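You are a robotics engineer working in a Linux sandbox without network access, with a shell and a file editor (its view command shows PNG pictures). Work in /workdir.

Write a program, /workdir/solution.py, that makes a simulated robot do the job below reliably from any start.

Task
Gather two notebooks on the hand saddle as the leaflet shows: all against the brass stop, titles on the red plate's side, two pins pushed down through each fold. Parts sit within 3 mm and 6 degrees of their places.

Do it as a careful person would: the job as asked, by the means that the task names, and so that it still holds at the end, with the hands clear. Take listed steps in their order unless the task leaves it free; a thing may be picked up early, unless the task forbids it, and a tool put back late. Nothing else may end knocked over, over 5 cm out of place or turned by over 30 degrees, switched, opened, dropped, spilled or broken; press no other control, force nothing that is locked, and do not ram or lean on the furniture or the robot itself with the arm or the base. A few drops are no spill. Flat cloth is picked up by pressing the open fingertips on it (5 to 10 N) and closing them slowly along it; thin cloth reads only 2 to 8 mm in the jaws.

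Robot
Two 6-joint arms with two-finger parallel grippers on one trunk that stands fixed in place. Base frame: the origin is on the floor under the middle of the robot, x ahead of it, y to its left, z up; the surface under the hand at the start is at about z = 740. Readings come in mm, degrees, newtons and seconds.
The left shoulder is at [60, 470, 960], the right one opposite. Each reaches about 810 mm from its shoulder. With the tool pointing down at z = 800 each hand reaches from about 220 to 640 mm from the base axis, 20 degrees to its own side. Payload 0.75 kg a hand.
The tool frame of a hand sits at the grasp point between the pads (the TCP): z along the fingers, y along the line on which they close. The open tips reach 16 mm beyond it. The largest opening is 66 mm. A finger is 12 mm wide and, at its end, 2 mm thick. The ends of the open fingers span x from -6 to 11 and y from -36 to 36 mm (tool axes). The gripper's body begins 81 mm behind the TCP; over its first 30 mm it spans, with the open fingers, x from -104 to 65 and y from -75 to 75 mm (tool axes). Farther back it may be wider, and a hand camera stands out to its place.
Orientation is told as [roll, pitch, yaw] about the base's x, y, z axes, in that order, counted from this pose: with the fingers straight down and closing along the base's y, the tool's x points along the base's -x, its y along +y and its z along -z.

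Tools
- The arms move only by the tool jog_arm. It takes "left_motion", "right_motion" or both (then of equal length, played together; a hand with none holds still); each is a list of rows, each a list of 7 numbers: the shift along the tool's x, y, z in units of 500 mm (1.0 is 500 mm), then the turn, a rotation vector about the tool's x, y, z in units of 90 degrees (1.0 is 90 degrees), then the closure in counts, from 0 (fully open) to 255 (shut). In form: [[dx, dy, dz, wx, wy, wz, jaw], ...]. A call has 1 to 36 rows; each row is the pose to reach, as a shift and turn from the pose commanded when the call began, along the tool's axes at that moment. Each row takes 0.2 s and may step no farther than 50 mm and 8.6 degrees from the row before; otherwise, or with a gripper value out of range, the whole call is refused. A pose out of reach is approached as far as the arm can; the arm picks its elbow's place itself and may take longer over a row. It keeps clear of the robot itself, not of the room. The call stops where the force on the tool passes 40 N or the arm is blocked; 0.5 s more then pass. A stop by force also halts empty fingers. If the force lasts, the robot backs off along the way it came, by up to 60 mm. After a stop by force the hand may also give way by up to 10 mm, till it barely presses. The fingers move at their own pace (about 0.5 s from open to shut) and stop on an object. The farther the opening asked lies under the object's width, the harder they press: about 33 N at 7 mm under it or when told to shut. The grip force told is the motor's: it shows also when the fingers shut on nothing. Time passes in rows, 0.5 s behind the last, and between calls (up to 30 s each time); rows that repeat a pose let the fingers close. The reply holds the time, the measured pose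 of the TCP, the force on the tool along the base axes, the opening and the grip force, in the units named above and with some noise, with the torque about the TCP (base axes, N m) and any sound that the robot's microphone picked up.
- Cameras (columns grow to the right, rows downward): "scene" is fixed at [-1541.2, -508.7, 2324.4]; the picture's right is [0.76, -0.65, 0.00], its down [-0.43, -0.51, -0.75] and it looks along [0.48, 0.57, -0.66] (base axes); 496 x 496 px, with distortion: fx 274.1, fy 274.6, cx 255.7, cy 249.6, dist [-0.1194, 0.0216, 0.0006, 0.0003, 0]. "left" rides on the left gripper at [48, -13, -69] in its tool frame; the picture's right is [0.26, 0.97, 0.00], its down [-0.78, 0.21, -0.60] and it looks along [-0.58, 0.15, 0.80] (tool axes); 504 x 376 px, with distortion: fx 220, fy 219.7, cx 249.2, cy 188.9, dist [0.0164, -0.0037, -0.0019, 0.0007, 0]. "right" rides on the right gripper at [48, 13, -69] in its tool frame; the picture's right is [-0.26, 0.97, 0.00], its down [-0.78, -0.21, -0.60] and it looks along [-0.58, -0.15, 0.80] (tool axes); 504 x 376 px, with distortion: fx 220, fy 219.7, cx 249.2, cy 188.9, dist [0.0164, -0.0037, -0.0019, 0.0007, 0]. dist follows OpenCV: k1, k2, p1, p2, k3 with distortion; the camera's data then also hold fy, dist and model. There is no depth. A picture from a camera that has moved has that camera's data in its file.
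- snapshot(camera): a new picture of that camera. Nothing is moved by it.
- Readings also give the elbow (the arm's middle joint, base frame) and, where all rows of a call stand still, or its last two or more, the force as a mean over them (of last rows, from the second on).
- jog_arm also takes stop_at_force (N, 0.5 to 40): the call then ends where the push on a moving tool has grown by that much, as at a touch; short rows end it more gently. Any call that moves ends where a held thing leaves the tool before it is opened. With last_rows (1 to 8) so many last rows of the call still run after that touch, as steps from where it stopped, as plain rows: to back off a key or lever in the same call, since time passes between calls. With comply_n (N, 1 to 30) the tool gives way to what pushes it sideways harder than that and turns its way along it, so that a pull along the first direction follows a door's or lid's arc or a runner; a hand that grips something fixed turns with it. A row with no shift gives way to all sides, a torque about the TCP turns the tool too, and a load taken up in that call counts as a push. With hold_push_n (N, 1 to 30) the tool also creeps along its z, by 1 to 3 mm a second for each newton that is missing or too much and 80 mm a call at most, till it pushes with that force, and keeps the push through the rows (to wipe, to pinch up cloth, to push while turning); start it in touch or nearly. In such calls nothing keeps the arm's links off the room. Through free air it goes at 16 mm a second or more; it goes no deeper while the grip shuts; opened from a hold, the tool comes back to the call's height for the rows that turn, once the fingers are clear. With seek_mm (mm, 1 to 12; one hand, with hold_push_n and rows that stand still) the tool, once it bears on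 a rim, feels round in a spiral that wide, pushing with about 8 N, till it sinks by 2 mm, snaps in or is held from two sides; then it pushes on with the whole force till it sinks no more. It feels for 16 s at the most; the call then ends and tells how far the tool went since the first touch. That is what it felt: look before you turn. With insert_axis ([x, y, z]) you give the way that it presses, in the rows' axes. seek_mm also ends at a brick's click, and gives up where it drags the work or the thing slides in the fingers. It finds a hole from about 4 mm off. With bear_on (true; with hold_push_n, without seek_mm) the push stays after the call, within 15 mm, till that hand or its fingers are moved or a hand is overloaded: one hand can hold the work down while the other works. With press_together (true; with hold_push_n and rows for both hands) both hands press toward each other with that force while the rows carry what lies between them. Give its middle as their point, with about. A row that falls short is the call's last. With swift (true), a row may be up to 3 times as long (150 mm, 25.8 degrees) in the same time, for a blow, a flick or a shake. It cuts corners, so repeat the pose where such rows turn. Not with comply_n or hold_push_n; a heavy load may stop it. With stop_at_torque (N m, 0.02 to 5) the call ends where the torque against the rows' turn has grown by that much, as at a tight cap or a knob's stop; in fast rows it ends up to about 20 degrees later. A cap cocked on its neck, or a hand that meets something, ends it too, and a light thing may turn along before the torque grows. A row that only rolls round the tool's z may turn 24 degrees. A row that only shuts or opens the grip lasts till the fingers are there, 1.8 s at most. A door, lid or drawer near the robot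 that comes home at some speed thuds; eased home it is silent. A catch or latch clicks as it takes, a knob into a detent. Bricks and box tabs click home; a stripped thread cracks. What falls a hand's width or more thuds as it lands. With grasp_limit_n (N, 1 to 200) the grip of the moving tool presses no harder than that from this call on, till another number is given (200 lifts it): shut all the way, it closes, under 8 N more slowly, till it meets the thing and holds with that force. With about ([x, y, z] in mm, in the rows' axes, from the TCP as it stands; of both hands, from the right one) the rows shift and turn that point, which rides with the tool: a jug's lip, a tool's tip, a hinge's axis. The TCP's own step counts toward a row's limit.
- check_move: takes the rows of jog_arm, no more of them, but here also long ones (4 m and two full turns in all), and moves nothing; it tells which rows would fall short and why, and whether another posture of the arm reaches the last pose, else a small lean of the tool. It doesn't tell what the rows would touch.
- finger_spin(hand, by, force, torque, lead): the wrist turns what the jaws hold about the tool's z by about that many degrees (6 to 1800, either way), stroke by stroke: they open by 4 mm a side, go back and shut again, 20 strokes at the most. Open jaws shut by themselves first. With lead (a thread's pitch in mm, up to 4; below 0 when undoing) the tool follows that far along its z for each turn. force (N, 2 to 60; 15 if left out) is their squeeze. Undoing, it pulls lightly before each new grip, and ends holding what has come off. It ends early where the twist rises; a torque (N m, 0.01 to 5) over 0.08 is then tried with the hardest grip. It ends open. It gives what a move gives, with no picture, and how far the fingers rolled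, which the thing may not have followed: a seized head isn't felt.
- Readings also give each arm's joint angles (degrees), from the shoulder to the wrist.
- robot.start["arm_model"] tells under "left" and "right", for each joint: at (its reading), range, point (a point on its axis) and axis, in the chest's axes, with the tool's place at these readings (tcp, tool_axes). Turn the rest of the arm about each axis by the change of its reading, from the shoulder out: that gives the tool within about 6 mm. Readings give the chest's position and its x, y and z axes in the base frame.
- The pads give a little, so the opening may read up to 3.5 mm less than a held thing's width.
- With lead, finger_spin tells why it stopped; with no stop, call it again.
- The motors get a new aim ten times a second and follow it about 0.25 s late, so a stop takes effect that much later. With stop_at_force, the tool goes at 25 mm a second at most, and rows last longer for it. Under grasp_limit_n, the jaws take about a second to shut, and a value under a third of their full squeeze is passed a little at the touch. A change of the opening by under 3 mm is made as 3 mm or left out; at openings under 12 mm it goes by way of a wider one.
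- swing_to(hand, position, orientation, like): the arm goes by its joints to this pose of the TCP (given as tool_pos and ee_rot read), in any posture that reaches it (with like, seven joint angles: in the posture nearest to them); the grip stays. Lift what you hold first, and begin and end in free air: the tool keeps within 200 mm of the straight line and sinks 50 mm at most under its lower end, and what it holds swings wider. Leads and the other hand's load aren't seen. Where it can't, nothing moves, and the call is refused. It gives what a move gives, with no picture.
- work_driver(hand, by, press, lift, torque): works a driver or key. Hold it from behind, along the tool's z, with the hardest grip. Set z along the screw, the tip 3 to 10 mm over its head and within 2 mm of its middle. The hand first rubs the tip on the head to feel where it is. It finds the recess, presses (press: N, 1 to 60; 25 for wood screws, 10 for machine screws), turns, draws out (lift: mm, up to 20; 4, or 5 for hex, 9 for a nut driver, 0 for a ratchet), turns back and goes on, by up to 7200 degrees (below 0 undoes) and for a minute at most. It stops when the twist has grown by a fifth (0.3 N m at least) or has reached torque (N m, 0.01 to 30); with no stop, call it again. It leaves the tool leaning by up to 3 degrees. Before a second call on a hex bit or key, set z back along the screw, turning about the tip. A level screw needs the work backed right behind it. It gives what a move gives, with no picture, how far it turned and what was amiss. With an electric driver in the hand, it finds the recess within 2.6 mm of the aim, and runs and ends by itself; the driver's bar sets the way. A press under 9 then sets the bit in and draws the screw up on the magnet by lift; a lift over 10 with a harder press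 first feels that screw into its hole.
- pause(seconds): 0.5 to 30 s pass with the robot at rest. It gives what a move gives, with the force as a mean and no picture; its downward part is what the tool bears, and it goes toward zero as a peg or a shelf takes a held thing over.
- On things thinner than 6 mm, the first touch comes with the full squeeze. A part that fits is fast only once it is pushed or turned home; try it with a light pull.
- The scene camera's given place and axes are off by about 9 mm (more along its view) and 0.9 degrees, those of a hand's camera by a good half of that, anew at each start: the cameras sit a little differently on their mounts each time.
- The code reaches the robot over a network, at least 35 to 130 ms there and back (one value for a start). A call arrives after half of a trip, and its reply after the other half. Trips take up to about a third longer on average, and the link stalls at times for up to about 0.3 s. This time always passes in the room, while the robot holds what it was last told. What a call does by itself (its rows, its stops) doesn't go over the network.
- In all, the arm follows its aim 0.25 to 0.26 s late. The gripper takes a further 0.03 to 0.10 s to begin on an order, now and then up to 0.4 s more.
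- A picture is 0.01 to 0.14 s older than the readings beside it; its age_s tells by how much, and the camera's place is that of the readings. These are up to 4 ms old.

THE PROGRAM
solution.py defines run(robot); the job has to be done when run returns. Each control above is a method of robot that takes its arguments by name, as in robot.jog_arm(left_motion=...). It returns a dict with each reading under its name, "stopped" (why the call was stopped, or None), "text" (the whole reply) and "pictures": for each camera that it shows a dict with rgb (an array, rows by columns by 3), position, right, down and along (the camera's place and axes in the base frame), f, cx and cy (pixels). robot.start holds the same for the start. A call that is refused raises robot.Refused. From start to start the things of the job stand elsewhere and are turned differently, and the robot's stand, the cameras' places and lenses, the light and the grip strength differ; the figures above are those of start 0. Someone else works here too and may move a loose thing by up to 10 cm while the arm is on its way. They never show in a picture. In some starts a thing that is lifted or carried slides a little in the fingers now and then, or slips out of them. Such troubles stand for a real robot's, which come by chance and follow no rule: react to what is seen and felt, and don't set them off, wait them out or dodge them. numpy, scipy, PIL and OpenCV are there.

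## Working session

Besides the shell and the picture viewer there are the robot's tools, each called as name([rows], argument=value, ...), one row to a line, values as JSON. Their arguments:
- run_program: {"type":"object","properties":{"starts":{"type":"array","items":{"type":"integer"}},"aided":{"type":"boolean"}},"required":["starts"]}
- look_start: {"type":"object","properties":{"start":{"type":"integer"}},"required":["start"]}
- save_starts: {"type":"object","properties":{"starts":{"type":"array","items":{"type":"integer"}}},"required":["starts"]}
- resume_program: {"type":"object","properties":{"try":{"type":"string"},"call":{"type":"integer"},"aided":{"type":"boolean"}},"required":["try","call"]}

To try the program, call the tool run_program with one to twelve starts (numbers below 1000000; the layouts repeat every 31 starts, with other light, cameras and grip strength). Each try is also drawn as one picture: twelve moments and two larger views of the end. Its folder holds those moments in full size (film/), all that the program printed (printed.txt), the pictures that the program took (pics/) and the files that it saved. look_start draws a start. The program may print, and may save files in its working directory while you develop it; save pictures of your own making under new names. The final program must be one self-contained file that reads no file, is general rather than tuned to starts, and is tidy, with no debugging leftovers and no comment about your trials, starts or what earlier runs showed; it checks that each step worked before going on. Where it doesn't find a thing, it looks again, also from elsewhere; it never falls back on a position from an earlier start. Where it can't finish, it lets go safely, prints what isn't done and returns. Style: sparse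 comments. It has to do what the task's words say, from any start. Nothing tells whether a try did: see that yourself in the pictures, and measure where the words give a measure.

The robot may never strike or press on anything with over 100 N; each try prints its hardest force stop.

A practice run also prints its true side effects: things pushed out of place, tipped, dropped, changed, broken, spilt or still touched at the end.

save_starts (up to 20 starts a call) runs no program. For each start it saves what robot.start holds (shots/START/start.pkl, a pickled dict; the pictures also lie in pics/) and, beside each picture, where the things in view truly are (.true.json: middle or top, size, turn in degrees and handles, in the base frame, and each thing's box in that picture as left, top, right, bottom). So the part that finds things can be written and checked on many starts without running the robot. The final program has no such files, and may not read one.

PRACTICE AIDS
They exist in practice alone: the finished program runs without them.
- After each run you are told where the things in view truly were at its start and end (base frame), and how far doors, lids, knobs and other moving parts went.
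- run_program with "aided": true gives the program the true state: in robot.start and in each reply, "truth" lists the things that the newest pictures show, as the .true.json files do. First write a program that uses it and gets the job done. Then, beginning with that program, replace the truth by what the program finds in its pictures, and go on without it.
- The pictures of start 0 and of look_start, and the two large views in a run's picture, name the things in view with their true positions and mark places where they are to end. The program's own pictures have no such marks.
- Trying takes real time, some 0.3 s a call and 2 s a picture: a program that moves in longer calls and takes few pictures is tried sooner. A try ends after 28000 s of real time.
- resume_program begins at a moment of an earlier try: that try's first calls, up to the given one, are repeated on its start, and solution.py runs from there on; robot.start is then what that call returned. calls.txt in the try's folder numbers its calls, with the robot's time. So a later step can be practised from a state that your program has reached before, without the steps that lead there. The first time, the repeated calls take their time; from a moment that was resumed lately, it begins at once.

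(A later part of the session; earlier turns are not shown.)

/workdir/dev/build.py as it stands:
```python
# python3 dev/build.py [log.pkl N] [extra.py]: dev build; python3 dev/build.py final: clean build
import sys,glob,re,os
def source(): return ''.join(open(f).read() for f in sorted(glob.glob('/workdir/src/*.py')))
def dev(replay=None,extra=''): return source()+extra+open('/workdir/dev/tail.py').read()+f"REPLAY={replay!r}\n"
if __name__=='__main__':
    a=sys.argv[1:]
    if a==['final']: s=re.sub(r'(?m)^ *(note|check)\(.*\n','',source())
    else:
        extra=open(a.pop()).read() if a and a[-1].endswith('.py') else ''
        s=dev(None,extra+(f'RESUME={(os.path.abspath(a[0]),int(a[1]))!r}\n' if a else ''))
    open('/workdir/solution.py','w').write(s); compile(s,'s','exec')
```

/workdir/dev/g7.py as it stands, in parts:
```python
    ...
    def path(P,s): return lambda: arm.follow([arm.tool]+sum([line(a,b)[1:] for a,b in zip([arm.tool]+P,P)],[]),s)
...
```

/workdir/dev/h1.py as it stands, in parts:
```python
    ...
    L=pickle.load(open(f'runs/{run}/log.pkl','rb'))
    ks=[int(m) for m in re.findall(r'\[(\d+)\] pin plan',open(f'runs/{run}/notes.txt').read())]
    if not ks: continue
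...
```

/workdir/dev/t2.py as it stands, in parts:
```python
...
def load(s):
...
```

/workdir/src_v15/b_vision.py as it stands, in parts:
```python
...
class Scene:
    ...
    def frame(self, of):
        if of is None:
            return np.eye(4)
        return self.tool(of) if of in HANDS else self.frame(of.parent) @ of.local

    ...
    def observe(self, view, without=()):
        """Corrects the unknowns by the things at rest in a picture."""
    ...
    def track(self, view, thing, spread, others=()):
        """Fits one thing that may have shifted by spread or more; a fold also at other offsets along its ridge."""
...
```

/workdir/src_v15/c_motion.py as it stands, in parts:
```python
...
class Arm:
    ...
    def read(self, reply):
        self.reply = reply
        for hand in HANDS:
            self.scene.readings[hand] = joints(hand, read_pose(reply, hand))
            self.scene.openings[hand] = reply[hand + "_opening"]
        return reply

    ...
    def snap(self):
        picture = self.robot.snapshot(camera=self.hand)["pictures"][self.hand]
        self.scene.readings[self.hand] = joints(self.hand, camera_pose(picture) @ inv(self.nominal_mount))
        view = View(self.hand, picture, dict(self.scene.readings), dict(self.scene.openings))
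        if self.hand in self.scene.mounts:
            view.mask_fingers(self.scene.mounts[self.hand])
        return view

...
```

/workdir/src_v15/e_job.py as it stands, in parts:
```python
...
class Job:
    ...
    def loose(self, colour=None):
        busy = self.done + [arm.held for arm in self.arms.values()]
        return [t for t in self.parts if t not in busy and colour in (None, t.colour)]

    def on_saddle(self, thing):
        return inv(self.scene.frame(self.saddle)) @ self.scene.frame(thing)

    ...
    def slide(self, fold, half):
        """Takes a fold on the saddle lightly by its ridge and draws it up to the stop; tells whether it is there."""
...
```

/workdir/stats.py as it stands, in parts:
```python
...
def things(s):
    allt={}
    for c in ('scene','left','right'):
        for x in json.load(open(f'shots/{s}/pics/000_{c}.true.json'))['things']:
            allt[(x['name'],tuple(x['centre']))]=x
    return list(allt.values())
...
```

```bash
cd /workdir; sed -n 1,400p src/e_job.py
```

```text
# ---------------------------------------------------------------- the job

LAYERS = (("white", "white"), ("yellow", "yellow"), ("blue", "blue"), ("teal", "purple"))
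STOCK = ([("board", "wood"), ("saddle", "steel")] + [("section", colour) for pair in LAYERS[:3] for colour in pair]
         + [("cover", colour) for colour in LAYERS[3]] + [("pin", "red")] * 4)
FOLD_CENTRE = STOP_HALF + FOLD_LENGTH / 2
HOLES = [half * (FOLD_CENTRE + out) for out in (-FOLD_HOLE, FOLD_HOLE) for half in (1, -1)]
FULL_GRIP, FOLD_GRIP, DRAG_GRIP, SPINE = 200, 4, 6, 4.1
PLATE = grid((-146, -48), (-56, -40), (12.6, 14))
SURE, LIKELY = 1.15, 0.9

# Doubts about a pose: three turns, then three shifts.
LOOSE = {"board": (0.03, 0.03, 3, 10, 10, 0.1), "saddle": (0.05, 0.05, 2, 4, 4, 0.1), "pin": (2, 2, 0, 3, 3, 1),
         "section": (3, 2, 2, 3, 3, 2), "cover": (3, 2, 2, 3, 3, 2)}
ASTRIDE, JOLT = (0.2, 0.1, 0.1, 2.5, 0.15, 0.1), (0.1, 0.1, 0.4, 1.2, 1.2, 0.3)
FOLD_SLIDE, PIN_SLIDE = (1.2, 1.2, 0.3, 1, 0.1, 0.4), (0.7, 0.7, 0, 0.2, 0.2, 0.3)


def outlooks(hand, variant):
    g, (dx, dy, yaw) = SIDE[hand], ((0, 0, 0), (-30, -45, -35), (15, 40, 30))[variant % 3]
    return [within_reach(hand, pointing((x + dx, (y + dy) * g, z), (turned + yaw) * g, lean), 585)
            for x, y, z, turned, lean in ((330, 300, 1090, 5, -10), (480, 330, 1080, 5, -15),
                                          (400, 330, 1080, -70, -10), (370, 90, 1050, -10, 0))]


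def parking(hand):
    return pointing((300, 430 * SIDE[hand], 1080), -72 * SIDE[hand], -10)


class Job:
    def __init__(self, robot):
        self.robot, self.scene = robot, Scene(STOCK)
        self.arms = {hand: Arm(robot, self.scene, hand) for hand in HANDS}
        self.board, self.saddle, *self.parts = self.scene.things
        self.stacks, self.pins, self.holes = {-1: [], 1: []}, [], list(HOLES)
        self.rounds, self.levels, self.plan, self.pin_lean = 0, dict.fromkeys(HANDS, 0.0), NO_PLAN, None
        self.mishaps = []

    @property
    def begun(self):
        return self.plan is not NO_PLAN

    @property
    def done(self):
        return self.stacks[-1] + self.stacks[1] + self.pins

    def loose(self, colour=None):
        busy = self.done + [arm.held for arm in self.arms.values()]
        return [t for t in self.parts if t not in busy and colour in (None, t.colour)]

    def on_saddle(self, thing):
        return inv(self.scene.frame(self.saddle)) @ self.scene.frame(thing)

    def other(self, arm):
        return self.arms[HANDS[arm.hand == "left"]]

    def look(self, arm, thing=None, spread=None, others=()):
        expect(arm.holds or not arm.held, f"the {arm.held} slipped out")
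        view = arm.snap()
        self.scene.observe(view, [thing])
        note(*odd(self, thing))
        if thing:
            self.scene.track(view, thing, spread, others)
        return view

    def confirm(self, thing, least, trouble):
        """Checks the fit of a thing; less is asked each time that a new search has led back to the same doubt."""
        expect(thing.support > least - 0.08 * self.mishaps.count(trouble), trouble)

    def park(self, arm):
        if np.linalg.norm(arm.tool[:3, 3] - parking(arm.hand)[:3, 3]) > 60:
            arm.travel(parking(arm.hand), 1.2)

    def take_over(self, hand):
        self.park(self.other(self.arms[hand]))
        return self.arms[hand]

    # ------------------------------------------------------------ finding

    def look_round(self):
        scene, views = self.scene, []
        for arm in (arm for arm in self.arms.values() if not arm.held):
            own = []
            if arm.opening < OPEN - 2:
                arm.grip(OPEN)
            for m in outlooks(arm.hand, self.rounds):
                arm.swing(m)
                own.append(arm.snap())
            arm.swing(parking(arm.hand))
            if arm.hand not in scene.mounts:
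                scene.mounts[arm.hand] = fit_mount(own, arm.nominal_mount)
                for view in own:
                    view.mask_fingers(scene.mounts[arm.hand])
            views += own
        self.rounds += 1
        return views

    def assign(self, things, found):
        """Gives the best of the found poses to the things that were nearest to them."""
        found = [item for item in distinct(found, 18 if things[0].kind == "pin" else 38) if item[0] > LIKELY][:len(things)]
        ways = np.array([np.linalg.norm(t.local[:3, 3] - m[:3, 3]) ** 0.5 for t in things for _, m in found])
        for thing in things:
            thing.score = 0.0
        for i, j in zip(*linear_sum_assignment(ways.reshape(len(things), -1))):
            thing, (things[i].score, m) = things[i], found[j]
            agreement = m[:3, 0] @ thing.local[:3, 0]
            thing.facing *= abs(agreement) > 0.7
            self.scene.put(thing, m @ turn(2, 180 * (agreement < 0)), LOOSE[thing.kind])

    def locate(self, views):
        """Finds the saddle and all loose things anew."""
        scene, doubt = self.scene, self.scene.cov.copy()
        for view in views:
            scene.observe(view, scene.things[1:])
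        for view in views:
            scene.aim(view)
        scene.cov, centre = doubt, self.board.local[:2, 3]
        tops = ("steel", *(colour for half, stack in self.stacks.items() if self.begun
                           for layer in LAYERS[max(len(stack) - 1, 0):len(stack) + 1] for colour in [layer[half > 0]]))
        found = search(views, "saddle", tops, centre, 1)
        if self.saddle.score:
            found.append(refine(views, template("saddle", tops), self.saddle.local, 4, False))
        self.assign([self.saddle], found)
        saddle, bare = scene.frame(self.saddle), [scene.masked(view, self.done) for view in views]
        for kind, colour in dict.fromkeys((t.kind, t.colour) for t in self.loose()):
            things = self.loose(colour)
            found = search(bare, kind, colour, centre, len(things), BOARD_Z + PIN_LENGTH * (kind == "pin"))
            found += [refine(views, template(kind, colour), saddle @ place, 5, True) for place in self.next_places(colour)]
            self.assign(things, found)
        self.sort_pins(bare)
        for view in views:
            scene.observe(view, [t for t in self.parts if not t.score])
        for thing in [t for t in self.loose() if t.kind == "cover"] + ([] if self.done else [self.saddle]):
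            for view in views:
                scene.aim(view)
                scene.judge_facing(view, thing)
            if thing.facing < 0:
                scene.turn_round(thing)

    def sort_pins(self, views):
        """Tells the pins that stand in their blocks from those that have strayed, and looks for these."""
        scene, pins = self.scene, self.loose("red")
        for pin in pins:
            pin.stray = pin.score < LIKELY + 0.1
            pin.block = pin.block if pin.stray else pin.local
        strays = [pin for pin in pins if pin.stray]
        if strays and self.pin_lean is not None:
            views = [scene.masked(view, [pin for pin in pins if not pin.stray]) for view in views]
            for view in views:
                view.blank([apply(inv(view.camera) @ scene.frame(self.saddle), PLATE)], 3)
            self.assign(strays, stray_heads(views, self.board.local[:2, 3], len(strays)))

    def next_places(self, colour):
        """Where on the saddle a fold of this colour may have landed: astride, or with one end on the stop."""
        return [shift(half * x, 0, z) @ turn(1, half * pitch) for half, stack in self.stacks.items()
                if len(stack) < len(LAYERS) and LAYERS[len(stack)][half > 0] == colour
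                for x, z, pitch in [(FOLD_CENTRE + gap, SEAT_HEIGHTS[len(stack)], 0) for gap in (3, 25, 50)]
                + [(50, 62 + 2 * len(stack), 16 - 1.6 * len(stack))]]

    def survey(self):
        """Looks over the board, and from further places while anything is in doubt."""
        scene, views, first = self.scene, [], not self.rounds
        wanted = [self.saddle] + ([] if any(arm.held for arm in self.arms.values()) else self.loose())
        for _ in range(3):
            views += self.look_round()
            now = dict(scene.readings)
            if first:
                scene.reset()
                scene.put(self.board, find_board(scene, views), LOOSE["board"])
            self.locate(views)
            scene.readings.update(now)
            note("survey", [round(t.facing, 1) for t in scene.things if t.kind in ("saddle", "cover")], [round(t.score, 1) for t in scene.things[1:]])
            if all(t.score > SURE and (t.facing > 0.8 or t.kind in ("section", "pin")) for t in wanted):
                break
        if not self.saddle.score:
            raise Impasse("the saddle is not to be seen")

    def confirm_saddle(self, arm):
        """Judges by the last picture or, where that leaves a doubt, by one of the parked hand."""
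        def verdict():
            samples = sum(t.samples for t in things)
            note("saddle", samples, round(sum(t.samples * t.support for t in things) / max(samples, 1), 2))
            return np.sign(sum(t.samples * (t.support - 0.5) for t in things)) * (samples >= 30)

        things = [self.saddle] + [stack[-1] for stack in self.stacks.values() if stack and stack[-1].tracked]
        first = verdict()
        if first <= 0:
            self.look(self.other(arm))
            expect((verdict() or first) >= 0, "the saddle is not where it was")

    # ------------------------------------------------------------ folds

    def seat(self, fold, half):
        """The fold's place in the saddle's frame; a section may face either way."""
        turned = fold.kind == "section" and self.on_saddle(fold)[0, 0] < 0
        layer = [colours[half > 0] for colours in LAYERS].index(fold.colour)
        return shift(half * FOLD_CENTRE, 0, SEAT_HEIGHTS[layer]) @ turn(2, 180 * turned)

    def gap(self, fold, half):
        return half * self.on_saddle(fold)[0, 3] - FOLD_CENTRE

    def astride(self, fold, half, roll):
        """Whether a fold rides on its half of the saddle, perched to one side by no more than this angle."""
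        middle = shift(z=FOLD_HEIGHT / 2)
        off = untwist(inv(self.seat(fold, half) @ middle) @ self.on_saddle(fold) @ middle)
        return (np.abs(off) < (roll, 4, 4, 70, 2 + roll / 3, 2 + roll / 2)).all() and self.gap(fold, half) > -3

    def goals(self, fold, half):
        """Where to let go with a leaf grasp, whose finger needs the end to overhang, and with a spine grasp.

        The inner end had better be past the hole of the fold below, in which it would catch.
        For the sake of reach the fold may be rolled; a rolled leaf is let go from higher up.
        """
        def goal(gap, roll, pivot, rise, flip):
            return seat @ shift(half * gap, 0, pivot + rise) @ turn(0, roll) @ turn(2, flip) @ shift(z=-pivot)

        seat = self.scene.frame(self.saddle) @ shift(*self.seat(fold, half)[:3, 3])
        flips = (0,) if fold.kind == "cover" else (0, 180)
        return ([(extra + (roll / 10) ** 2, goal(gap, roll, 25, 7 + 1.5 * abs(roll), flip))
                 for gap, extra in ((28, 0), (46, 4)) for roll in range(-32, 33, 8) for flip in flips],
                [(AIRBORNE + extra + (roll / 6) ** 2, goal(gap, roll, FOLD_HEIGHT, 0, flip))
                 for gap, extra in ((3, 0), (24, 1), (42, 3)) for roll in range(-18, 19, 6) for flip in flips])

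    def attempt(self, fold, plan):
        """The arm for a plan. Until the plan has worked, it counts against others like it."""
        expect(plan.hand, f"the {fold} cannot be reached")
        fold.failures.append((plan.hand, plan.grasp))
        return self.take_over(plan.hand)

    def sight(self, arm, fold, scale=1.0, others=(), least=0.55):
        view = self.look(arm, fold, scale * np.array(ASTRIDE if fold.parent else (1, 1, 1, 2, 2, 1)), others)
        check("pick", self, fold)
        self.confirm(fold, least, f"the {fold} is not where it was")
        if fold.kind == "cover":
            self.scene.judge_facing(view, fold)
            note("facing", round(fold.facing, 1))
            expect(fold.facing > 0, f"the {fold} faces the other way")
        return view

    def approach(self, arm, fold, plan):
        """Brings the open fingers to both sides of the ridge or of a leaf."""
        arm.open_to(plan.grasps.opening)
        arm.travel(self.scene.frame(fold) @ backed(plan, 65))
        for distance, speed in ((27, 0.4), (0, 0.3)):
            self.sight(arm, fold)
            expect(arm.go(self.scene.frame(fold) @ backed(plan, distance), speed), f"the way to the {fold} is blocked")

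    def pinch(self, arm, fold, grasp):
        """Closes lightly on the very spine, as the slanted leaves squeeze out of a grip. The opening tells the depth."""
        for attempt in range(12):
            self.sight(arm, fold, 0.5)
            spine, level = self.scene.frame(fold) @ grasp, self.levels[arm.hand]
            arm.trim(raised(spine, level), tolerance=(1.5, 1.5, 0.5))
            arm.grip(0, FOLD_GRIP)
            height = (apply(arm.tool, TIP) - apply(spine, TIP))[2]
            depth = max((arm.opening - SPINE) / (2 * SLOPE), -3)
            note("pinch", round(level, 1), f"{height:.1f}:{arm.opening}")
            if SPINE - 0.55 - 0.05 * attempt < arm.opening < SPINE + 0.5 + 0.04 * attempt:
                return
            better = 0.6 * (height + depth - level)
            self.levels[arm.hand] = np.clip(level + (better if arm.opening > SPINE else min(better, 0)), -6, 6)
            arm.grip(16)
        raise Trouble(f"the fingers find no hold on the {fold}")

    def lift_by_leaf(self, arm, fold, plan):
        self.sight(arm, fold, least=0.4)
        arm.trim(self.scene.frame(fold) @ plan.grasp, tolerance=(1.2, 1.2, 2.5))
        arm.grip(0, FULL_GRIP)
        swivel = plan.grasp @ inv(plan.tool) @ plan.goal
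        roll = abs(untwist(swivel)[0])
        note("leaf", arm.opening, round(roll))
        self.take(arm, fold, arm.tool, apply(plan.grasp, TIP), (1.5 + roll / 4, 1, 1.5, 1, 0.5, 1))
        fold.local, arm.width = fold.local @ swivel, 0.0
        arm.go(raised(arm.tool, 8 + roll), 0.15, free=False)

    def lift_by_spine(self, arm, fold, plan):
        """Takes a fold up; its spine swivels to lie flat between the fingers."""
        for _ in range(5):
            self.pinch(arm, fold, plan.grasp)
            closed = arm.tool
            arm.go(raised(closed, 8), 0.1)
            note("lifted", arm.opening)
            if arm.opening > SPINE - 1:
                point = (apply(plan.grasp, TIP)[0], 0, FOLD_HEIGHT - PINCH_DEPTH)
                self.take(arm, fold, closed, point, (3, 2, 2, 1.5, 0.5, 1.5))
                swivel = Rotation.from_rotvec(0.8 * np.cross((0, 1, 0), fold.local[1, :3]) * np.sign(fold.local[1, 1]))
                fold.local = fold.local @ shift(*point) @ pose(swivel.as_matrix()) @ inv(shift(*point))
                return
            if arm.opening > 1.6:
                arm.go(closed, 0.1, free=False)
            arm.grip(16)
        raise Trouble(f"the {fold} does not stay in the fingers")

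    def take(self, arm, thing, tool, point, spread):
        """Notes that the fingers, at this pose, have centred a point of the thing between them."""
        thing.origin = self.scene.frame(thing)
        local = inv(tool) @ thing.origin
        local[1, 3] -= apply(local, point)[1]
        self.scene.put(thing, local, spread, arm.hand)
        arm.held, arm.width = thing, arm.opening

    def release(self, arm, place, parent=None):
        thing, arm.held = arm.held, None
        self.scene.put(thing, place, np.zeros(6), parent)
        arm.grip(PIN_OPENING if thing.kind == "pin" else self.plan.grasps.opening)

    def watch_fold(self, arm, fold):
        self.look(arm, fold, FOLD_SLIDE)
        check("held", self, fold)
        self.confirm(fold, 0.5, f"the {fold} has shifted in the fingers")

    def hang(self, arm, fold, half, plan):
        saddle = self.scene.frame(self.saddle)
        planned, slant = inv(saddle) @ plan.goal, (inv(saddle) @ plan.tool)[:3, :3]
        wide, top = abs(planned[0, 3]) - FOLD_CENTRE, apply(planned, (0, 0, FOLD_HEIGHT))
        hover = self.seat(fold, half)[2, 3] + HOVER - planned[2, 3]

        def tool(gap, height):
            rot = slant @ fold.local[:3, :3]
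            rot = Rotation.from_rotvec(np.cross(rot[:, 0], planned[:3, 0])).as_matrix() @ rot
            ridge = pose(rot, top + (half * (gap - wide), 0, height))
            return self.scene.frame(self.saddle) @ ridge @ shift(z=-FOLD_HEIGHT) @ inv(fold.local)

        arm.travel(tool(max(wide, 22), hover))
        self.watch_fold(arm, fold)
        self.confirm_saddle(arm)
        arm.go(tool(max(wide, 14), hover / 2), 0.5)
        self.watch_fold(arm, fold)
        steps = ((wide, 16), (wide, 1)) if wide > 10 else ((5, 22), (-1, 14), (-1.5, 1))
        for number, (gap, height) in enumerate(steps):
            if arm.holds and number:
                self.look(arm, fold, FOLD_SLIDE)
                check("held", self, fold)
            if arm.holds:
                arm.go(tool(gap, height), 0.25, free=False)
        self.release(arm, shift(half * np.clip(self.gap(fold, half), 0.5, 60)) @ self.seat(fold, half), self.saddle)
        self.leave(arm, fold, half)

    def draw_back(self, arm):
        """The way out of the last grasp on a fold."""
        out = arm.tool @ shift(z=-35 * self.plan.grasps.on_leaf)
        return line(arm.tool, out) + line(out, raised(out, 50))[1:]

    def leave(self, arm, fold, half):
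        """Rises from a fold on the saddle and looks where it has come to rest."""
        self.scene.loosen(self.saddle, (0, 0, 0.2, 1.2, 0.5, 0))
        for lower in self.stacks[half]:
            lower.tracked = False
        way = self.draw_back(arm)
        inward = pose(pos=-half * 35 * (not self.plan.grasps.on_leaf) * self.scene.frame(self.saddle)[:3, 0]) @ way[-1]
        arm.follow(way + line(way[-1], inward)[1:], 0.5)
        self.look(arm, fold, ASTRIDE)
        check("left", self, fold)
        self.confirm(fold, 0.55, f"the {fold} did not settle on the saddle")

    def slide(self, fold, half):
        """Takes a fold on the saddle lightly by its ridge and draws it up to the stop; tells whether it is there."""
        scene, seat = self.scene, self.seat(fold, half)
        plan = Planner(scene, fold).carry(scene.frame(fold), [(0, scene.frame(self.saddle) @ seat)], DRAGS, WORST)
        note("slide plan", fold, plan.hand, round(plan.cost, 1), describe(plan.grasp))
        arm = self.attempt(fold, plan)

        def tool(height=0.0):
            return scene.frame(self.saddle) @ shift(half * self.gap(fold, half), 0, height) @ seat @ plan.grasp

        arm.open_to(DRAGS.opening)
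        arm.travel(tool(45))
        view = self.sight(arm, fold)
        for attempt in range(6):
            gap = self.gap(fold, half)
            there = (gap < min(0.8 + 0.5 * attempt, 2.2) and self.astride(fold, half, 3.5)
                     and not (attempt < 4 and scene.blue_end(view, fold)))
            if there or attempt == 5:
                return there
            expect(arm.go(tool(), 0.3), f"the way to the {fold} is blocked")
            self.sight(arm, fold)
            arm.trim(tool(), tolerance=(1.5, 1.5, 2.5))
            arm.grip(0, DRAG_GRIP + 1.5 * attempt)
            note("drag", arm.opening, apply(inv(scene.frame(fold)) @ arm.tool, TIP))
            gap = max(self.gap(fold, half), 0)
            arm.go(shift(*-half * (gap + 11) * scene.frame(self.saddle)[:3, 0]) @ arm.tool, 0.15, free=False)
            note("drag", arm.opening, apply(inv(scene.frame(fold)) @ arm.tool, TIP), round(gap, 1), arm.force, arm.q)
            arm.grip(DRAGS.opening)
            scene.put(fold, shift(half * 0.3) @ seat, (0, 0, 0, 1.5, 0, 0), self.saddle)
            arm.go(tool(45), 0.4)
            view = self.sight(arm, fold, others=half * seat[0, 0] * np.arange(gap, 0, -8))
            note("pushed", f"gap {self.gap(fold, half):.1f}")

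    def set_down(self, arm, place, way=None):
        thing = arm.held
        if way:
            expect(arm.follow(line(arm.tool, way[0]) + way[1:], 0.4), f"the {thing} was stopped on its way")
        else:
            arm.travel(raised(place @ inv(thing.local), 30))
        self.look(arm, thing, FOLD_SLIDE)
        arm.go(raised(place @ inv(thing.local), 1), 0.2, free=False)
        self.release(arm, place)
        arm.follow(line(arm.tool, raised(arm.tool, 60)) if thing.kind == "pin" else self.draw_back(arm), 0.5)
        self.look(arm, thing, (1, 1, 3, 4, 4, 1))
```

```bash
cd /workdir; sed -n 401,724p src/e_job.py
```

```text
        check("set", self, thing)

    def route(self, fold, half):
        """The best plan for a fold, and whether it leads straight to the saddle or to a better place on the board."""
        planner, start, goals = Planner(self.scene, fold), self.scene.frame(fold), self.goals(fold, half)
        direct = planner.direct(start, goals)
        relay = planner.relay(start, goals, min(direct.cost - 1.5, WORST)) if direct.cost > 6.5 else NO_PLAN
        return (relay, False) if relay.hand else (direct, True)

    def carry(self, fold, half):
        plan, direct = self.route(fold, half)
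        note("plan", fold, half, plan.hand, round(plan.cost, 1), direct, "LEAF" if plan.grasps is LEAVES else "SPINE", describe(plan.grasp), plan.hand and untwist(inv(self.scene.frame(self.saddle)) @ plan.goal))
        arm, self.plan = self.attempt(fold, plan), plan
        self.approach(arm, fold, plan)
        (self.lift_by_leaf if plan.grasps.on_leaf else self.lift_by_spine)(arm, fold, plan)
        way = plan.grasps is PINCHES and not direct and Planner(self.scene, fold).glide(fold.origin, plan)
        note("glide", bool(way)) if plan.grasps is PINCHES else 0
        if way:
            return self.set_down(arm, plan.goal, way)
        arm.go(raised(arm.tool, 40), 0.6)
        self.watch_fold(arm, fold)
        if direct:
            self.hang(arm, fold, half, plan)
        else:
            self.set_down(arm, plan.goal)

    def gather(self, fold, half):
        """Brings a fold nearer to its place; tells whether it is there."""
        expect(fold.score, f"the {fold} is not to be seen standing")
        if not self.astride(fold, half, 15):
            self.carry(fold, half)
            fold.failures.pop()
        elif (self.gap(fold, half) < 1.5 and fold.parent is self.saddle) or self.slide(fold, half):
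            self.scene.put(fold, shift(half * 0.6) @ self.seat(fold, half), (0, 0, 0, 0.7, 0, 0), self.saddle)
            return True

    # ------------------------------------------------------------ pins

    def inspect(self, pin):
        """Finds out from close by how a stray pin lies."""
        scene, head, views = self.scene, apply(self.scene.frame(pin), (0, 0, -PIN_HEAD / 2)), []
        arm = self.take_over(min(HANDS, key=lambda hand: np.linalg.norm(head - shoulder(hand))))
        arm.open_to(OPEN)
        for _ in range(2):
            taken = [unit(view.camera[:3, 3] - head) for view in views]
            post = viewpoint(scene, arm.hand, head, lambda d: 6 * (1 - d[:, 2]) + sum(60 * np.maximum(d @ t - 0.75, 0) for t in taken),
                             150, scene.solids([pin]))
            expect(post is not None, "a fallen pin cannot be looked at")
            arm.travel(post)
            views.append(self.look(arm))
        for view in views:
            scene.aim(view)
        before, results = scene.state(), []
        for top, m in pin_poses(views, head):
            scene.restore(before)
            scene.put(pin, m, (3, 3, 0, 1.5, 1.5, 1.5))
            for view in views:
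                scene.fit(view, [pin])
                top += pin.support
            results.append((top, scene.state()))
        top, state = max(results, key=lambda result: result[0])
        scene.restore(state)
        note("inspect", [round(r[0], 1) for r in results], scene.frame(pin)[:3, 3], scene.frame(pin)[:3, 2] * 10)
        check("stray", self, pin)
        expect(top > 2.5, "a fallen pin is not to be made out")

    def pick_pin(self, arm, pin, take):
        scene = self.scene
        grasp = inv(pin_frame(scene, pin)) @ take

        def tool(height):
            return raised(pin_frame(scene, pin) @ grasp, height)

        scene.put(pin, pin_frame(scene, pin), (3, 3, 0, 3, 3, 2 if pin.stray else 0.7))
        arm.open_to(PIN_OPENING)
        arm.travel(tool(60))
        for height, spread in ((28, 1), (0, 1), (None, 0.5)):
            self.look(arm, pin, (spread, spread, 0, spread, spread, spread if pin.stray else 0.1))
            check("pick", self, pin)
            self.confirm(pin, 0.55, "a pin is not where it was")
            if height is not None:
                expect(arm.go(tool(height), 0.4), "the way to a pin is blocked")
        arm.trim(tool(-1.5 * pin.stray), tolerance=(0.8, 0.8, 1 if pin.stray else 2))
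        arm.grip(0, FULL_GRIP)
        note("grip", arm.opening)
        expect(8 < arm.opening < 27, "the fingers missed a pin")
        self.take(arm, pin, arm.tool, (0, 0, -PIN_GRIP_DEPTH), (3, 3, 0, 1, 1, 1))
        self.draw(arm, pin)

    def draw(self, arm, pin):
        """Lifts a pin out of its block, without forcing one that jams."""
        start = arm.tool
        for _ in range(5):
            if arm.go(raised(start, 40), 0.2, stop_at_force=22) or arm.tool[2, 3] > start[2, 3] + 28:
                self.look(arm, pin, PIN_SLIDE)
                check("held", self, pin)
                return
        arm.go(start, 0.1, free=False)
        self.release(arm, pin.origin)
        arm.go(raised(start, 50), 0.4)
        raise Trouble("a pin sticks in its block")

    def insert(self, arm, x, push):
        scene, pin, helper, half = self.scene, arm.held, self.other(arm), int(np.sign(x))
        cover, notches = self.stacks[half][-1], []

        def hole():
            return apply(scene.frame(self.saddle), (x, 0, HOLE_Z))

        def tool(height, aim=(0, 0)):
            """Holds the pin upright with its tip this far along the way that it will sink."""
            held, way = push @ pin.local, arm.sink_axes(hole())[2]
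            upright = Rotation.from_rotvec(np.cross(held[:3, 2], (0, 0, 1))).as_matrix() @ held[:3, :3]
            arc = max(height + 2, 0) * way * (1, 1, 0) / way[2]
            aside = scene.frame(self.saddle)[:3, :2] @ aim
            return pose(upright, hole() + aside + arc + (0, 0, PIN_LENGTH + height)) @ inv(pin.local)

        def point():
            return apply(pin.local, (0, 0, -PIN_LENGTH))

        def offset():
            """The tip's place from the hole, in the saddle's axes."""
            return apply(self.on_saddle(pin), (0, 0, -PIN_LENGTH)) - (x, 0, HOLE_Z)

        def depth():
            return -offset()[2]

        def watch(scale=1.0):
            """Tells whether the pin is lost from sight or its shaft is seen to pass outside the cover."""
            views, evidence = [], 4
            for viewer, share in viewers:
                views.append(self.look(viewer, pin, scale * share * np.array(PIN_SLIDE)))
                evidence += (pin.support - 0.5) * pin.samples
            notches.append(scene.notch(views[-1], x) if depth() < -3 else None)
            note("tip", f"{pin.support:.2f}/{pin.samples}", offset(), arm.force[2], notches[-1], truerr(self, pin), round(evidence))
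            return evidence < 0 or (depth() > 6 and any(scene.shaft_outside(view, x, depth() - 1) for view in views))

        def inside(least, leeway):
            return not watch(min(least / 6, 2)) and depth() > least and (np.abs(offset()[:2]) < (6, leeway)).all()

        def descend(aim):
            """Takes the tip through the folds and, bearing toward the stop, into the saddle; tells whether it is down."""
            arm.sink(12 - depth())
            if not inside(6, 2.9):
                return False
            arm.go(tool(-23, aim / 2), 0.1, free=False)
            if not inside(14.5, 3.4):
                return False
            for inward in np.arange(0.5, 4, 1.5):
                if depth() < 20.5:
                    arm.go(tool(-27 - inward, (-half * inward, 0)), 0.1, free=False)
                    note("inward", inward, offset(), arm.force[2])
            if depth() < 20.5:
                return False
            for height in (-46, -50, -54):
                arm.go(tool(height), 0.1, free=False)
                if not inside(14.5, 4.5):
                    return False
                if depth() > 40:
                    break
            return depth() > 30

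        arm.travel(tool(30))
        scene.loosen(self.saddle, JOLT)
        self.look(arm, pin, np.multiply(PIN_SLIDE, 2))
        self.confirm_saddle(arm)
        own = unit(((push @ scene.mounts[arm.hand])[:3, 3] - hole()) * (1, 1, 0))

        def wish(ways):
            """Best is a low view across the own camera's, yet not right along the ridge."""
            beside = 4 * np.exp(-(ways @ scene.frame(self.saddle)[:3, 1] / 0.22) ** 2)
            return beside + 2 / np.maximum(1 - (unit(ways[:, :2]) @ own[:2]) ** 2, 0.01) + (np.maximum(ways[:, 2] - 0.5, 0) / 0.25) ** 2

        post = viewpoint(scene, helper.hand, hole() + (0, 0, 12), wish, 150, arm_solids(arm.hand, tool(0)) + arm_solids(arm.hand, tool(-42)))
        viewers = [(arm, 1)] if post is None else [(helper, 1), (arm, 0.5)]
        if post is not None:
            helper.open_to(OPEN)
            helper.travel(post)
            note("post", apply(inv(scene.frame(self.saddle)), (post @ scene.mounts[helper.hand])[:3, 3]) - (x, 0, HOLE_Z), "own", own @ scene.frame(self.saddle)[:3, :3] * 10)
            self.look(helper, pin, PIN_SLIDE)
        aim, aside, detours = np.zeros(2), 0.0, half * np.array([0.15, 1.0, -0.6, 1.8])
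        for attempt in range(9):
            expect(attempt < 8, "a pin does not find its hole")
            arm.go(tool(9, aim), 0.2)
            for number in range(8):
                watch(4 if attempt and not number else 1)
                shifted = half * max(self.gap(cover, half), 0.7)
                seen = [notch for notch in notches if notch is not None and abs(notch - shifted) < 2.6]
                aim = np.array([0.7 * np.mean(([shifted] + seen)[-2:]) + detours[0], aside])
                miss = apply(tool(-depth(), aim), point()) - apply(arm.tool, point())
                if np.linalg.norm(miss) < 0.8 and 1.5 < -depth() < 13:
                    break
                arm.trim(tool(7, aim), point(), (0.55, 0.55, 4.5), 8, arm.sink_axes(hole()))
            if descend(aim):
                break
            note("MISS", aim)
            # A pin that has got into the cover's hole was held up by a lower fold.
            detours = np.roll(detours, -int(depth() > 2.5 and abs(offset()[1]) < 2))
            aside = np.clip(0.7 * aside - offset()[1] / 5, -1.2, 1.2)
            scene.loosen(cover, (0, 0, 0, 2, 0, 0))
        self.release(arm, shift(x, 0, PIN_SEAT_Z), self.saddle)
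        arm.go(raised(arm.tool, 35), 0.4)
        self.look(arm, pin, (1, 1, 0, 0.7, 0.7, 1.5))
        check("done", self, pin)
        arm.go(raised(arm.tool, 30), 0.6)
        expect(pin.support > 0.55 and np.linalg.norm(pin.local[:3, 3] - (x, 0, PIN_SEAT_Z)) < 4, "a pin is not down in its hole")
        return pin

    def fasten(self):
        """Sets a pin into the first open hole; a stray pin goes first, into the hole that suits it."""
        scene = self.scene
        seats = {x: scene.frame(self.saddle) @ shift(x, 0, PIN_SEAT_Z) for x in self.holes}
        arm = next((arm for arm in self.arms.values() if arm.held), None)
        if arm:
            half = int(np.sign(self.holes[0]))
            if all(half * pin.local[0, 3] < 0 for pin in self.pins):
                with suppress(Trouble):
                    self.slide(self.stacks[half][-1], half)
                self.take_over(arm.hand)
            push = best_pin_grasp(scene, arm.hand, arm.held, seats[self.holes[0]], self.pin_lean, 50, 12)[1]
            expect(push is not None, "a hole cannot be reached")
        else:
            pins = [t for t in self.loose("red") if t.score]
            expect(pins, "no pin is to be seen")
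            strays = [t for t in pins if t.stray][:1]
            for pin in strays:
                self.inspect(pin)
                for x, seat in seats.items():
                    if np.linalg.norm(scene.frame(pin)[:3, 3] - seat[:3, 3]) < 3:
                        return self.pinned(pin, x)
            plans = {x: plan_pin(scene, strays or pins, seats[x]) for x in (self.holes if strays else self.holes[:1])}
            self.holes.sort(key=lambda x: plans[x][0] if x in plans else np.inf)
            cost, hand, pin, lean, take, push = plans[self.holes[0]]
            note("pin plan", self.holes[0], hand, round(cost, 1), hand and describe(inv(scene.frame(self.saddle)) @ push))
            expect(hand, "a pin or its hole cannot be reached")
            arm, self.pin_lean = self.take_over(hand), lean
            self.pick_pin(arm, pin, take)
        return self.pinned(self.insert(arm, self.holes[0], push), self.holes[0])

    def pinned(self, pin, x):
        self.scene.put(pin, shift(x, 0, PIN_SEAT_Z), (1, 1, 0, 0.5, 0.5, 0.5), self.saddle)
        self.pins.append(pin)
        self.holes = [other for other in HOLES if other in self.holes and other != x]
        return True

    # ------------------------------------------------------------ the whole

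    def free_hands(self, keep=()):
        """Puts back what the hands still hold, but for the kinds to keep, and parks them."""
        for arm in sorted(self.arms.values(), key=lambda arm: bool(arm.held)):
            if arm.held and not arm.holds:
                self.release(arm, self.scene.frame(arm.held))
            elif arm.held and arm.held.kind not in keep:
                self.set_down(arm, arm.held.origin)
            elif not arm.held and arm.opening < PIN_OPENING - 2:
                arm.grip(PIN_OPENING)
            self.park(arm)
        for thing in self.loose():
            if thing.parent:
                self.scene.put(thing, self.scene.frame(thing), LOOSE[thing.kind])

    def persist(self, step, *arguments):
        """Repeats a step till it is done; after a mishap everything is looked for again."""
        mishaps = self.mishaps = []
        for _ in range(12):
            try:
                if mishaps and mishaps[-1]:
                    self.free_hands(keep=("pin",))
                    self.survey()
                    mishaps.append(None)
                if step(*arguments):
                    return
            except (Trouble, self.robot.Refused) as trouble:
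                note("TROUBLE", trouble)
                mishaps.append(str(trouble))
                if mishaps.count(mishaps[-1]) > 3:
                    break
        raise Impasse(next((trouble for trouble in mishaps[::-1] if trouble), "a fold does not come up to the stop"))

    def stack(self, fold, half):
        self.persist(self.gather, fold, half)
        self.stacks[half].append(fold)

    def review(self, half):
        """Makes sure that the top fold of this half has not been knocked away from the stop."""
        fold = self.stacks[half].pop()
        self.scene.put(fold, shift(half * 2) @ self.seat(fold, half), ASTRIDE, self.saddle)
        self.stack(fold, half)

    def effort(self, folds, half):
        plans = [self.route(fold, side) for fold, side in zip(folds, (half, -half))]
        return sum(plan.cost + 3 * (not direct) for plan, direct in plans)

    def work(self):
        self.arms["right"].swing(parking("right"))
        self.survey()
        self.assemble()

    def assemble(self):
        left_half = 1 if self.scene.frame(self.saddle)[1, 0] > 0 else -1
        for layer, colours in enumerate(LAYERS):
            for half in (half for half in (left_half, -left_half)[::1 if layer % 2 else -1] if len(self.stacks[half]) == layer):
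                folds = sorted(self.loose(colours[half > 0]), key=lambda t: -t.local[1, 3] * half * left_half)
                if len(folds) == 2 and self.effort(folds, half) > 24:
                    folds = min(folds, folds[::-1], key=lambda order: self.effort(order, half))
                self.stack(folds[0], half)
                if self.stacks[-half] and (self.mishaps or not layer):
                    self.review(-half)
        while self.holes:
            self.persist(self.fasten)


def run(robot):
    job = Job(robot)
    try:
        job.work()
    except Exception as reason:
        note(traceback.format_exc()) if not isinstance(reason, Impasse) else 0
        print(f"Not done, as {reason}. Still to place:", ", ".join(str(t) for t in job.parts if t not in job.done))
    for _ in range(3):
        try:
            return job.free_hands()
        except (Trouble, robot.Refused) as reason:
            print(f"The hands are not clear yet, as {reason}.")
```

```bash
cd /workdir; cat /tmp/h2.py; echo ------; cat dev/rp.py; echo ------; cat dev/tail.py; ls runs | tail -50
```

```text
import sys,os,re,glob; sys.path[:0]=['/workdir','/workdir/dev']
os.environ['SRC']=sys.argv[2]
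from rp import *
import numpy as np
for f in sorted(glob.glob(f'runs/{sys.argv[1]}_*/notes.txt')):
    run=f[5:-10]; last=None; todo=[]
    for l in open(f):
        m=re.match(r'\[(\d+)\] pick (\w+) sup(\S+)/.*est\[\s*(\S+).*true\[\s*(\S+)',l)
        if m: last=(int(m[1]),m[2],abs(float(m[4]))-74,abs(float(m[5]))-74)
        if 'pushed gap' in l and last[1]=='teal' and last[2]<3: todo.append(last)
    for c,col,est,true in todo:
        G,_=replay(run,c,(c,),quiet=True); v=G['VIEW']; job=G['JOB']; sc=job.scene; ap=G['apply']
        fold=[t for t in sc.things if t.colour==col][0]
        R=[ap(sc.frame(fold),G['leaf_points']([x],np.arange(6,80,4))) for x in (68.5,67.5,66.5,59)]
        seen=np.all([sc.visible(v,r) for r in R],0); T=np.array([v.at(v.tone[...,1],v.project(r[seen])) for r in R])
        d=T[:3].max(0)-T[3]
        print('RES',run,c,round(est,1),round(true,1),seen.sum(),np.percentile(d,(25,50,75)).round() if seen.any() else '',flush=True)
------
# offline replay from the last saved state: [SRC=src_v9] [CROP=n] python3 dev/rp.py scale cols RUN call... [RUN call...] -> overlays
import sys,os,glob,pickle; sys.path[:0]=['/workdir','/workdir/dev']
import build; from ov0 import tile
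if os.environ.get('SRC'): build.source=lambda:''.join(open(f).read() for f in sorted(glob.glob(f'/workdir/{os.environ["SRC"]}/*.py')))
def replay(run,n=10**6,want=(),scale=1,crop=None,quiet=False,extra='',dots=True,first=None):
    log=f'/workdir/runs/{run}/log.pkl'; first=min(want) if first is None and want else first
    if first:
        ks=[k for k in pickle.load(open(log,'rb')).get('states',{}) if k<first]
        if ks: extra+=f'RESUME={(log,max(ks))!r}\n'
    G={}; exec(build.dev((log,n),extra),G); ims={}; np=G['np']; cv2=G['cv2']
    if quiet: G['note']=lambda *a:None
    lk=G['Job'].look
    def look(job,arm,thing=None,*a,**k):
        v=lk(job,arm,thing,*a,**k); sc=job.scene; c=len(G['REC'].log); G['JOB']=job; G['VIEW']=v
        if c in want:
            P=sc.outline(v,[t for t in sc.things if t.tracked or t is thing]).points; px=v.project(P); im=(v.image+(1-v.clear[...,None])*(0,0,40)).clip(0,255).astype(np.uint8)
            if crop:
                a=np.clip(v.project(G["apply"](sc.frame(thing),(0,0,-35*(thing.kind=="pin")))).astype(int)-crop//2,0,v.size-crop); im=im[a[1]:a[1]+crop,a[0]:a[0]+crop]; px=px-a
            im=cv2.resize(im,None,fx=scale,fy=scale,interpolation=cv2.INTER_CUBIC)
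            for a in px if dots else (): cv2.circle(im,tuple(((a+.5)*scale*16-8).astype(int)),18,(255,0,255),-1,cv2.LINE_AA,4)
            im=np.ascontiguousarray(im[::-1,::-1]); cv2.putText(im,str(c),(5,20),0,.6,(255,255,0),2); ims[c]=im
        return v
    G['Job'].look=look; G['run'](None)
    return G,[ims[c] for c in want if c in ims]
if __name__=='__main__':
    a=sys.argv; ims=[]; jobs=[]
    for x in a[3:]:
        if 'start' in x: jobs.append((x,[]))
        else: jobs[-1][1].append(int(x))
    for run,want in jobs: ims+=replay(run,max(want),want,float(a[1]),quiet=not os.environ.get('LOUD'),crop=int(os.environ.get('CROP',0)))[1]
    if ims: tile(ims,int(a[2]))
------

# ---- dev harness
import pickle, os, sys, traceback, time
np.set_printoptions(suppress=True,precision=1,linewidth=200,floatmode='fixed')
REC=None
np.set_printoptions(legacy='1.25')
def odd(job,thing):
    o=[f'{t.colour}{t.support:.2f}/{t.samples}' for t in job.scene.things if t is not thing and t.tracked and t.parent not in HANDS and t.samples>=20 and t.support<.45]
    return ['odd']+o if o else []
def note(*a):
    if not a: return
    if REC is None or REC.r is None: print(f"[{len(REC.log) if REC else ''}]",*a)
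    elif len(REC.log)>=len(REC.old):
        with open('notes.txt','a') as f: print(f"[{len(REC.log)}]",*a,file=f)
def describe(g):
    if g is None: return ''
    z=-g[:3,2]; return f"along{np.degrees(np.arcsin(z[0])):.0f} across{np.degrees(np.arctan2(z[1],z[2])):.0f} off{apply(g,TIP)[0]:.0f} cam{np.sign(g[0,0]):+.0f}"
def true_thing(thing,sc):
    c=apply(sc.frame(thing),(0,0,{'saddle':72,'pin':-30,'board':5}.get(thing.kind,43)))
    L=[x for x in REC.truth if x['name'].endswith(thing.kind) and (thing.kind in('saddle','board') or thing.colour in x['name'])]
    return min(L,key=lambda x:np.linalg.norm(x['centre']-c)) if L else None
def check(tag,job,thing):
    sc=job.scene; S=sc.frame(job.saddle); m=inv(S)@sc.frame(thing); k={'pin':-30}.get(thing.kind,43)
    o=f"{tag} {thing.colour} sup{thing.support:.2f}/{thing.samples} S{job.saddle.support:.2f}/{job.saddle.samples} est{apply(m,(0,0,k))} rpy{(Rotation.from_matrix(m[:3,:3]).as_euler('xyz',degrees=True)+90)%180-90}"
    t,s=true_thing(thing,sc),true_thing(job.saddle,sc)
    if t and s:
        yaw=s['yaw']+180*(np.cos(np.radians(s['yaw']-heading(S)))<0)
        o+=f" true{apply(inv(standing(*s['centre'][:2],yaw)),t['centre'])} y{(t['yaw']-yaw+90)%180-90:.0f} t{t['tilt']}"
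    if t and thing.parent in HANDS: o+=f" hand{apply(inv(sc.tool(thing.parent)),t['centre'])}"
    for h in HANDS:
        if job.arms[h].held: o+=f" F{job.arms[h].force} o{job.arms[h].opening}"
    note(o)
    if HOOK: HOOK(tag,job,thing)
HOOK=globals().get('HOOK')
def verdict(T):
    S=[x for x in T if x['name'].endswith('saddle')]
    if not S: return 'no saddle'
    B=inv(standing(*S[0]['centre'][:2],S[0]['yaw'])); good=0; bad=[]
    for x in T:
        c=apply(B,x['centre']); n=x['name']; dy=(x.get('yaw',0)-S[0]['yaw']+180)%360-180
        if n.endswith('register pin'): e=min(np.linalg.norm(c-(a,0,127)) for a in(-109,-39,39,109)); a=x['tilt']
        elif 'folded' in n:
            z=dict(white=84,yellow=88,blue=92).get(n.split()[0],96); xs=dict(teal=[-74],purple=[74]).get(n.split()[0],[-74,74])
            e=min(np.linalg.norm(c-(a,0,z)) for a in xs); a=max(x['tilt'],abs(dy if z==96 else (dy+90)%180-90))
        else: continue
        if e<2.4 and a<5: good+=1
        else: bad.append(f"{n.split()[0]}{c.round().astype(int)}a{a:.0f}")
    return f"GOOD {good} bad {' '.join(bad[:4])}"
def _pack(r):
    r=dict(r)
    if r.get('pictures'): r['pictures']={k:dict(v,rgb=cv2.imencode('.png',np.asarray(v['rgb']))[1]) for k,v in r['pictures'].items()}
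    return r
def _unpack(r):
    r=dict(r)
    if r.get('pictures'): r['pictures']={k:dict(v,rgb=cv2.imdecode(v['rgb'],1)) for k,v in r['pictures'].items()}
    return r
class EndOfLog(BaseException): pass
class Recorder:
    def __init__(s,robot,old=None,n=None):
        s.r=robot; s.log=[]; s.old=old['log'][:n] if old else []; s.truth=[]
        s.start=_unpack(old['start']) if old else robot.start
        s.Refused=robot.Refused if robot else type('Refused',(Exception,),{})
    def __getattr__(s,name):
        def call(**kw):
            def is_trim(n,kw):
                r=kw.get('left_motion') or kw.get('right_motion'); return n=='jog_arm' and len(r) in(2,4) and np.allclose(r[0],r[1])
            def key(n,kw):
                r=kw.get('left_motion') or kw.get('right_motion')
                return (n,kw.get('camera')) if not r else ('left_motion' in kw,is_trim(n,kw),r[0][6],'grasp_limit_n' in kw)
            k=len(s.log); j=k
            while j<len(s.old) and key(*s.old[j][:2])!=key(name,kw) and s.old[j][0]!='snapshot' and not(is_trim(name,kw)): j+=1
            if j<len(s.old) and key(*s.old[j][:2])==key(name,kw) or j==len(s.old): s.log+=s.old[k:j]; k=j
            if k<len(s.old) and name=='jog_arm' and key(*s.old[k][:2])!=key(name,kw):
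                return [e[2] for e in s.log if e[0]!='snapshot' and not isinstance(e[2],str)][-1]
            if k<len(s.old):
                if s.old[k][0]!=name: print('DIVERGED at',k,s.old[k][0],name); raise EndOfLog
                s.log.append(s.old[k]); r=s.old[k][2]
                if isinstance(r,str): raise s.Refused(r)
                r=_unpack(r)
            else:
                if s.r is None: raise EndOfLog
                try: r=getattr(s.r,name)(**kw)
                except s.Refused as e: s.log.append((name,kw,str(e))); note('REFUSED',name,e); raise
                s.log.append((name,kw,_pack(r)))
            if r.get('stopped'): note('STOPPED',r['stopped'])
            if r.get('truth') and name=='snapshot':
                t=r['truth']; s.truth=t['things'] if isinstance(t,dict) else t
            return r
        return call
_follow=Arm.follow
def _fo(self,*a,**k):
    if REC.old and len(REC.log)>=len(REC.old) and not getattr(self,'live',0):
        self.live=1; self.bias=np.zeros(6); self.settle()
    return _follow(self,*a,**k)
Arm.follow=_fo
STATES={}
def get_state(job):
    sc=job.scene; T=sc.things; ix=lambda t:T.index(t) if isinstance(t,Thing) else t
    return copy.deepcopy(dict(scene={k:v for k,v in vars(sc).items() if k!='things'},things=[{k:ix(v) for k,v in vars(t).items() if k!='shape'} for t in T],
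        arms={h:{k:ix(v) for k,v in vars(a).items() if k not in('robot','scene','reply')} for h,a in job.arms.items()},stacks={h:[ix(t) for t in s] for h,s in job.stacks.items()},pins=[ix(t) for t in job.pins],
        rest={k:getattr(job,k) for k in('holes','rounds','levels','pin_lean')}))
def set_state(job,s):
    sc=job.scene; T=sc.things; ob=lambda i:T[i] if isinstance(i,int) else i
    vars(sc).update(s['scene']); vars(job).update(s['rest'])
    for t,d in zip(T,s['things']): vars(t).update(d); t.parent=ob(t.parent)
    for h,d in s['arms'].items(): a=job.arms[h]; vars(a).update(d); a.held=ob(a.held); a.reply=REC.start
    job.stacks={h:[T[i] for i in v] for h,v in s['stacks'].items()}; job.pins=[T[i] for i in s['pins']]
def _keep(f):
    def g(job,*a):
        STATES.setdefault(len(REC.log),get_state(job)); return f(job,*a)
    return g
Job.gather,Job.fasten=_keep(Job.gather),_keep(Job.fasten)
RESUME=globals().get('RESUME')
def resume(robot):
    log,n=RESUME; old=pickle.load(open(log,'rb')); s=old['states'][n] if 'states' in old else pickle.load(open(log+'.states','rb'))[n]
    REC.start=_unpack(old['start']); REC.log=old['log'][:n]; REC.truth=[]
    init=Job.__init__
    def i2(job,r): init(job,r); set_state(job,s)
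    Job.__init__=i2
    def work(job):
        if hasattr(job,'assemble'): return job.assemble()
        while job.holes: job.persist(job.fasten)
    Job.work=work
_run=run
def run(robot):
    global REC
    REC=Recorder(robot,*((pickle.load(open(REPLAY[0],'rb')),REPLAY[1]) if REPLAY else ()))
    t0=time.process_time()
    if RESUME: resume(robot)
    try: _run(REC)
    except EndOfLog: pass
    except Exception as e:
        note(traceback.format_exc()); print('EXC',len(REC.log),repr(e))
    finally:
        if robot and 'truth' in robot.start: REC.old=[]; REC.snapshot(camera='scene'); print(verdict(REC.truth))
        note('cpu',round(time.process_time()-t0))
        if robot: pickle.dump(dict(start=_pack(REC.start),log=REC.log,states=STATES),open('log.pkl','wb'))
def truerr(job,pin):
    sc=job.scene; t,s=true_thing(pin,sc),true_thing(job.saddle,sc)
    if not(t and s): return ''
    S=sc.frame(job.saddle); yaw=s['yaw']+180*(np.cos(np.radians(s['yaw']-heading(S)))<0); m=inv(S)@sc.frame(pin)
    return f"err{apply(m,(0,0,-30))-apply(inv(standing(*s['centre'][:2],yaw)),t['centre'])} tilt{np.degrees(np.arccos(m[2,2])):.0f}/{t['tilt']}"
045_start100
046_start100
047_start105
047_start107
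047_start109
047_start110
047_start111
047_start112
047_start113
047_start115
047_start116
047_start94
048_start113
049_start113
050_start113
051_start117
051_start118
051_start119
051_start125
051_start129
051_start130
051_start138
051_start141
051_start142
051_start147
052_start138
053_start138
054_start141
055_start120
055_start121
055_start122
055_start123
055_start126
055_start128
055_start131
055_start132
055_start133
055_start134
055_start156
055_start158
056_start135
056_start136
056_start137
056_start139
056_start140
056_start160
056_start161
056_start169
056_start172
056_start173
```

```bash
mkdir -p /tmp/ds; cd /workdir; cat > dev/ds.py <<'EOF'
# dump every look at a fold on the saddle: python3 dev/ds.py SRC RUN...
import sys,os,re,glob,pickle; sys.path[:0]=['/workdir','/workdir/dev']
os.environ['SRC']=sys.argv[1]
import rp, build, numpy as np
for run in sys.argv[2:]:
    log=f'/workdir/runs/{run}/log.pkl'; states=sorted(pickle.load(open(log,'rb'))['states'])
    starts=[int(m[1]) for m in re.finditer(r'(?m)^\[(\d+)\] slide plan',open(f'runs/{run}/notes.txt').read())]
    out=[]
    for s in starts:
        if s not in states: continue
        end=min([k for k in states if k>s]+[s+80])
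        G={}; exec(build.dev((log,end),f'RESUME={(log,s)!r}\n'),G); G['note']=lambda *a:None
        def look(job,arm,thing=None,spread=None,others=()):
            view=arm.snap(); sc=job.scene; sc.observe(view,[thing])
            if thing:
                st=G['get_state'](job); sc.track(view,thing,spread,others)
                if thing.parent is job.saddle and thing.kind!='pin':
                    t,sd=G['true_thing'](thing,sc),G['true_thing'](job.saddle,sc); true=None
                    if t and sd:
                        yaw=sd['yaw']+180*(np.cos(np.radians(sd['yaw']-G['heading'](sc.frame(job.saddle))))<0)
                        true=G['apply'](G['inv'](G['standing'](*sd['centre'][:2],yaw)),t['centre'])
                    v={k:x for k,x in vars(view).items() if k not in('maps','tone')}; v['image']=v['image'].round().astype(np.uint8)
                    out.append(dict(run=run,call=len(G['REC'].log),before=st,after=G['get_state'](job),view=v,thing=sc.things.index(thing),spread=spread,others=others,true=true,start=s))
            return view
        G['Job'].look=look
        def work(job):
            left_half=1 if job.scene.frame(job.saddle)[1,0]>0 else -1
            c=[t for t in job.loose() if t.kind!='pin' and abs(job.on_saddle(t)[1,3])<20 and job.on_saddle(t)[2,3]>25 and abs(job.on_saddle(t)[0,3])<170]
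            for t in c[:1]: job.slide(t,int(np.sign(job.on_saddle(t)[0,3])))
            raise G['EndOfLog']
        G['Job'].assemble=work
        try: G['run'](None)
        except BaseException as e: print(run,s,repr(e))
    pickle.dump(out,open(f'/tmp/ds/{run}.pkl','wb')); print(run,len(starts),len(out),flush=True)
EOF
export OMP_NUM_THREADS=1 OPENBLAS_NUM_THREADS=1
(python3 dev/ds.py src_v15 $(ls runs | grep ^056_) > /tmp/ds/a.log 2>&1 &) ; (python3 dev/ds.py src_v14 $(ls runs | grep ^055_) > /tmp/ds/b.log 2>&1 &); sleep 100; cat /tmp/ds/*.log
```

```text
056_start135 10 28
056_start136 11 41
056_start137 10 30
056_start139 10 48
056_start140 10 32
055_start120 9 29
055_start121 8 30
055_start122 10 30
055_start123 10 36
055_start126 9 25
055_start128 10 58
```

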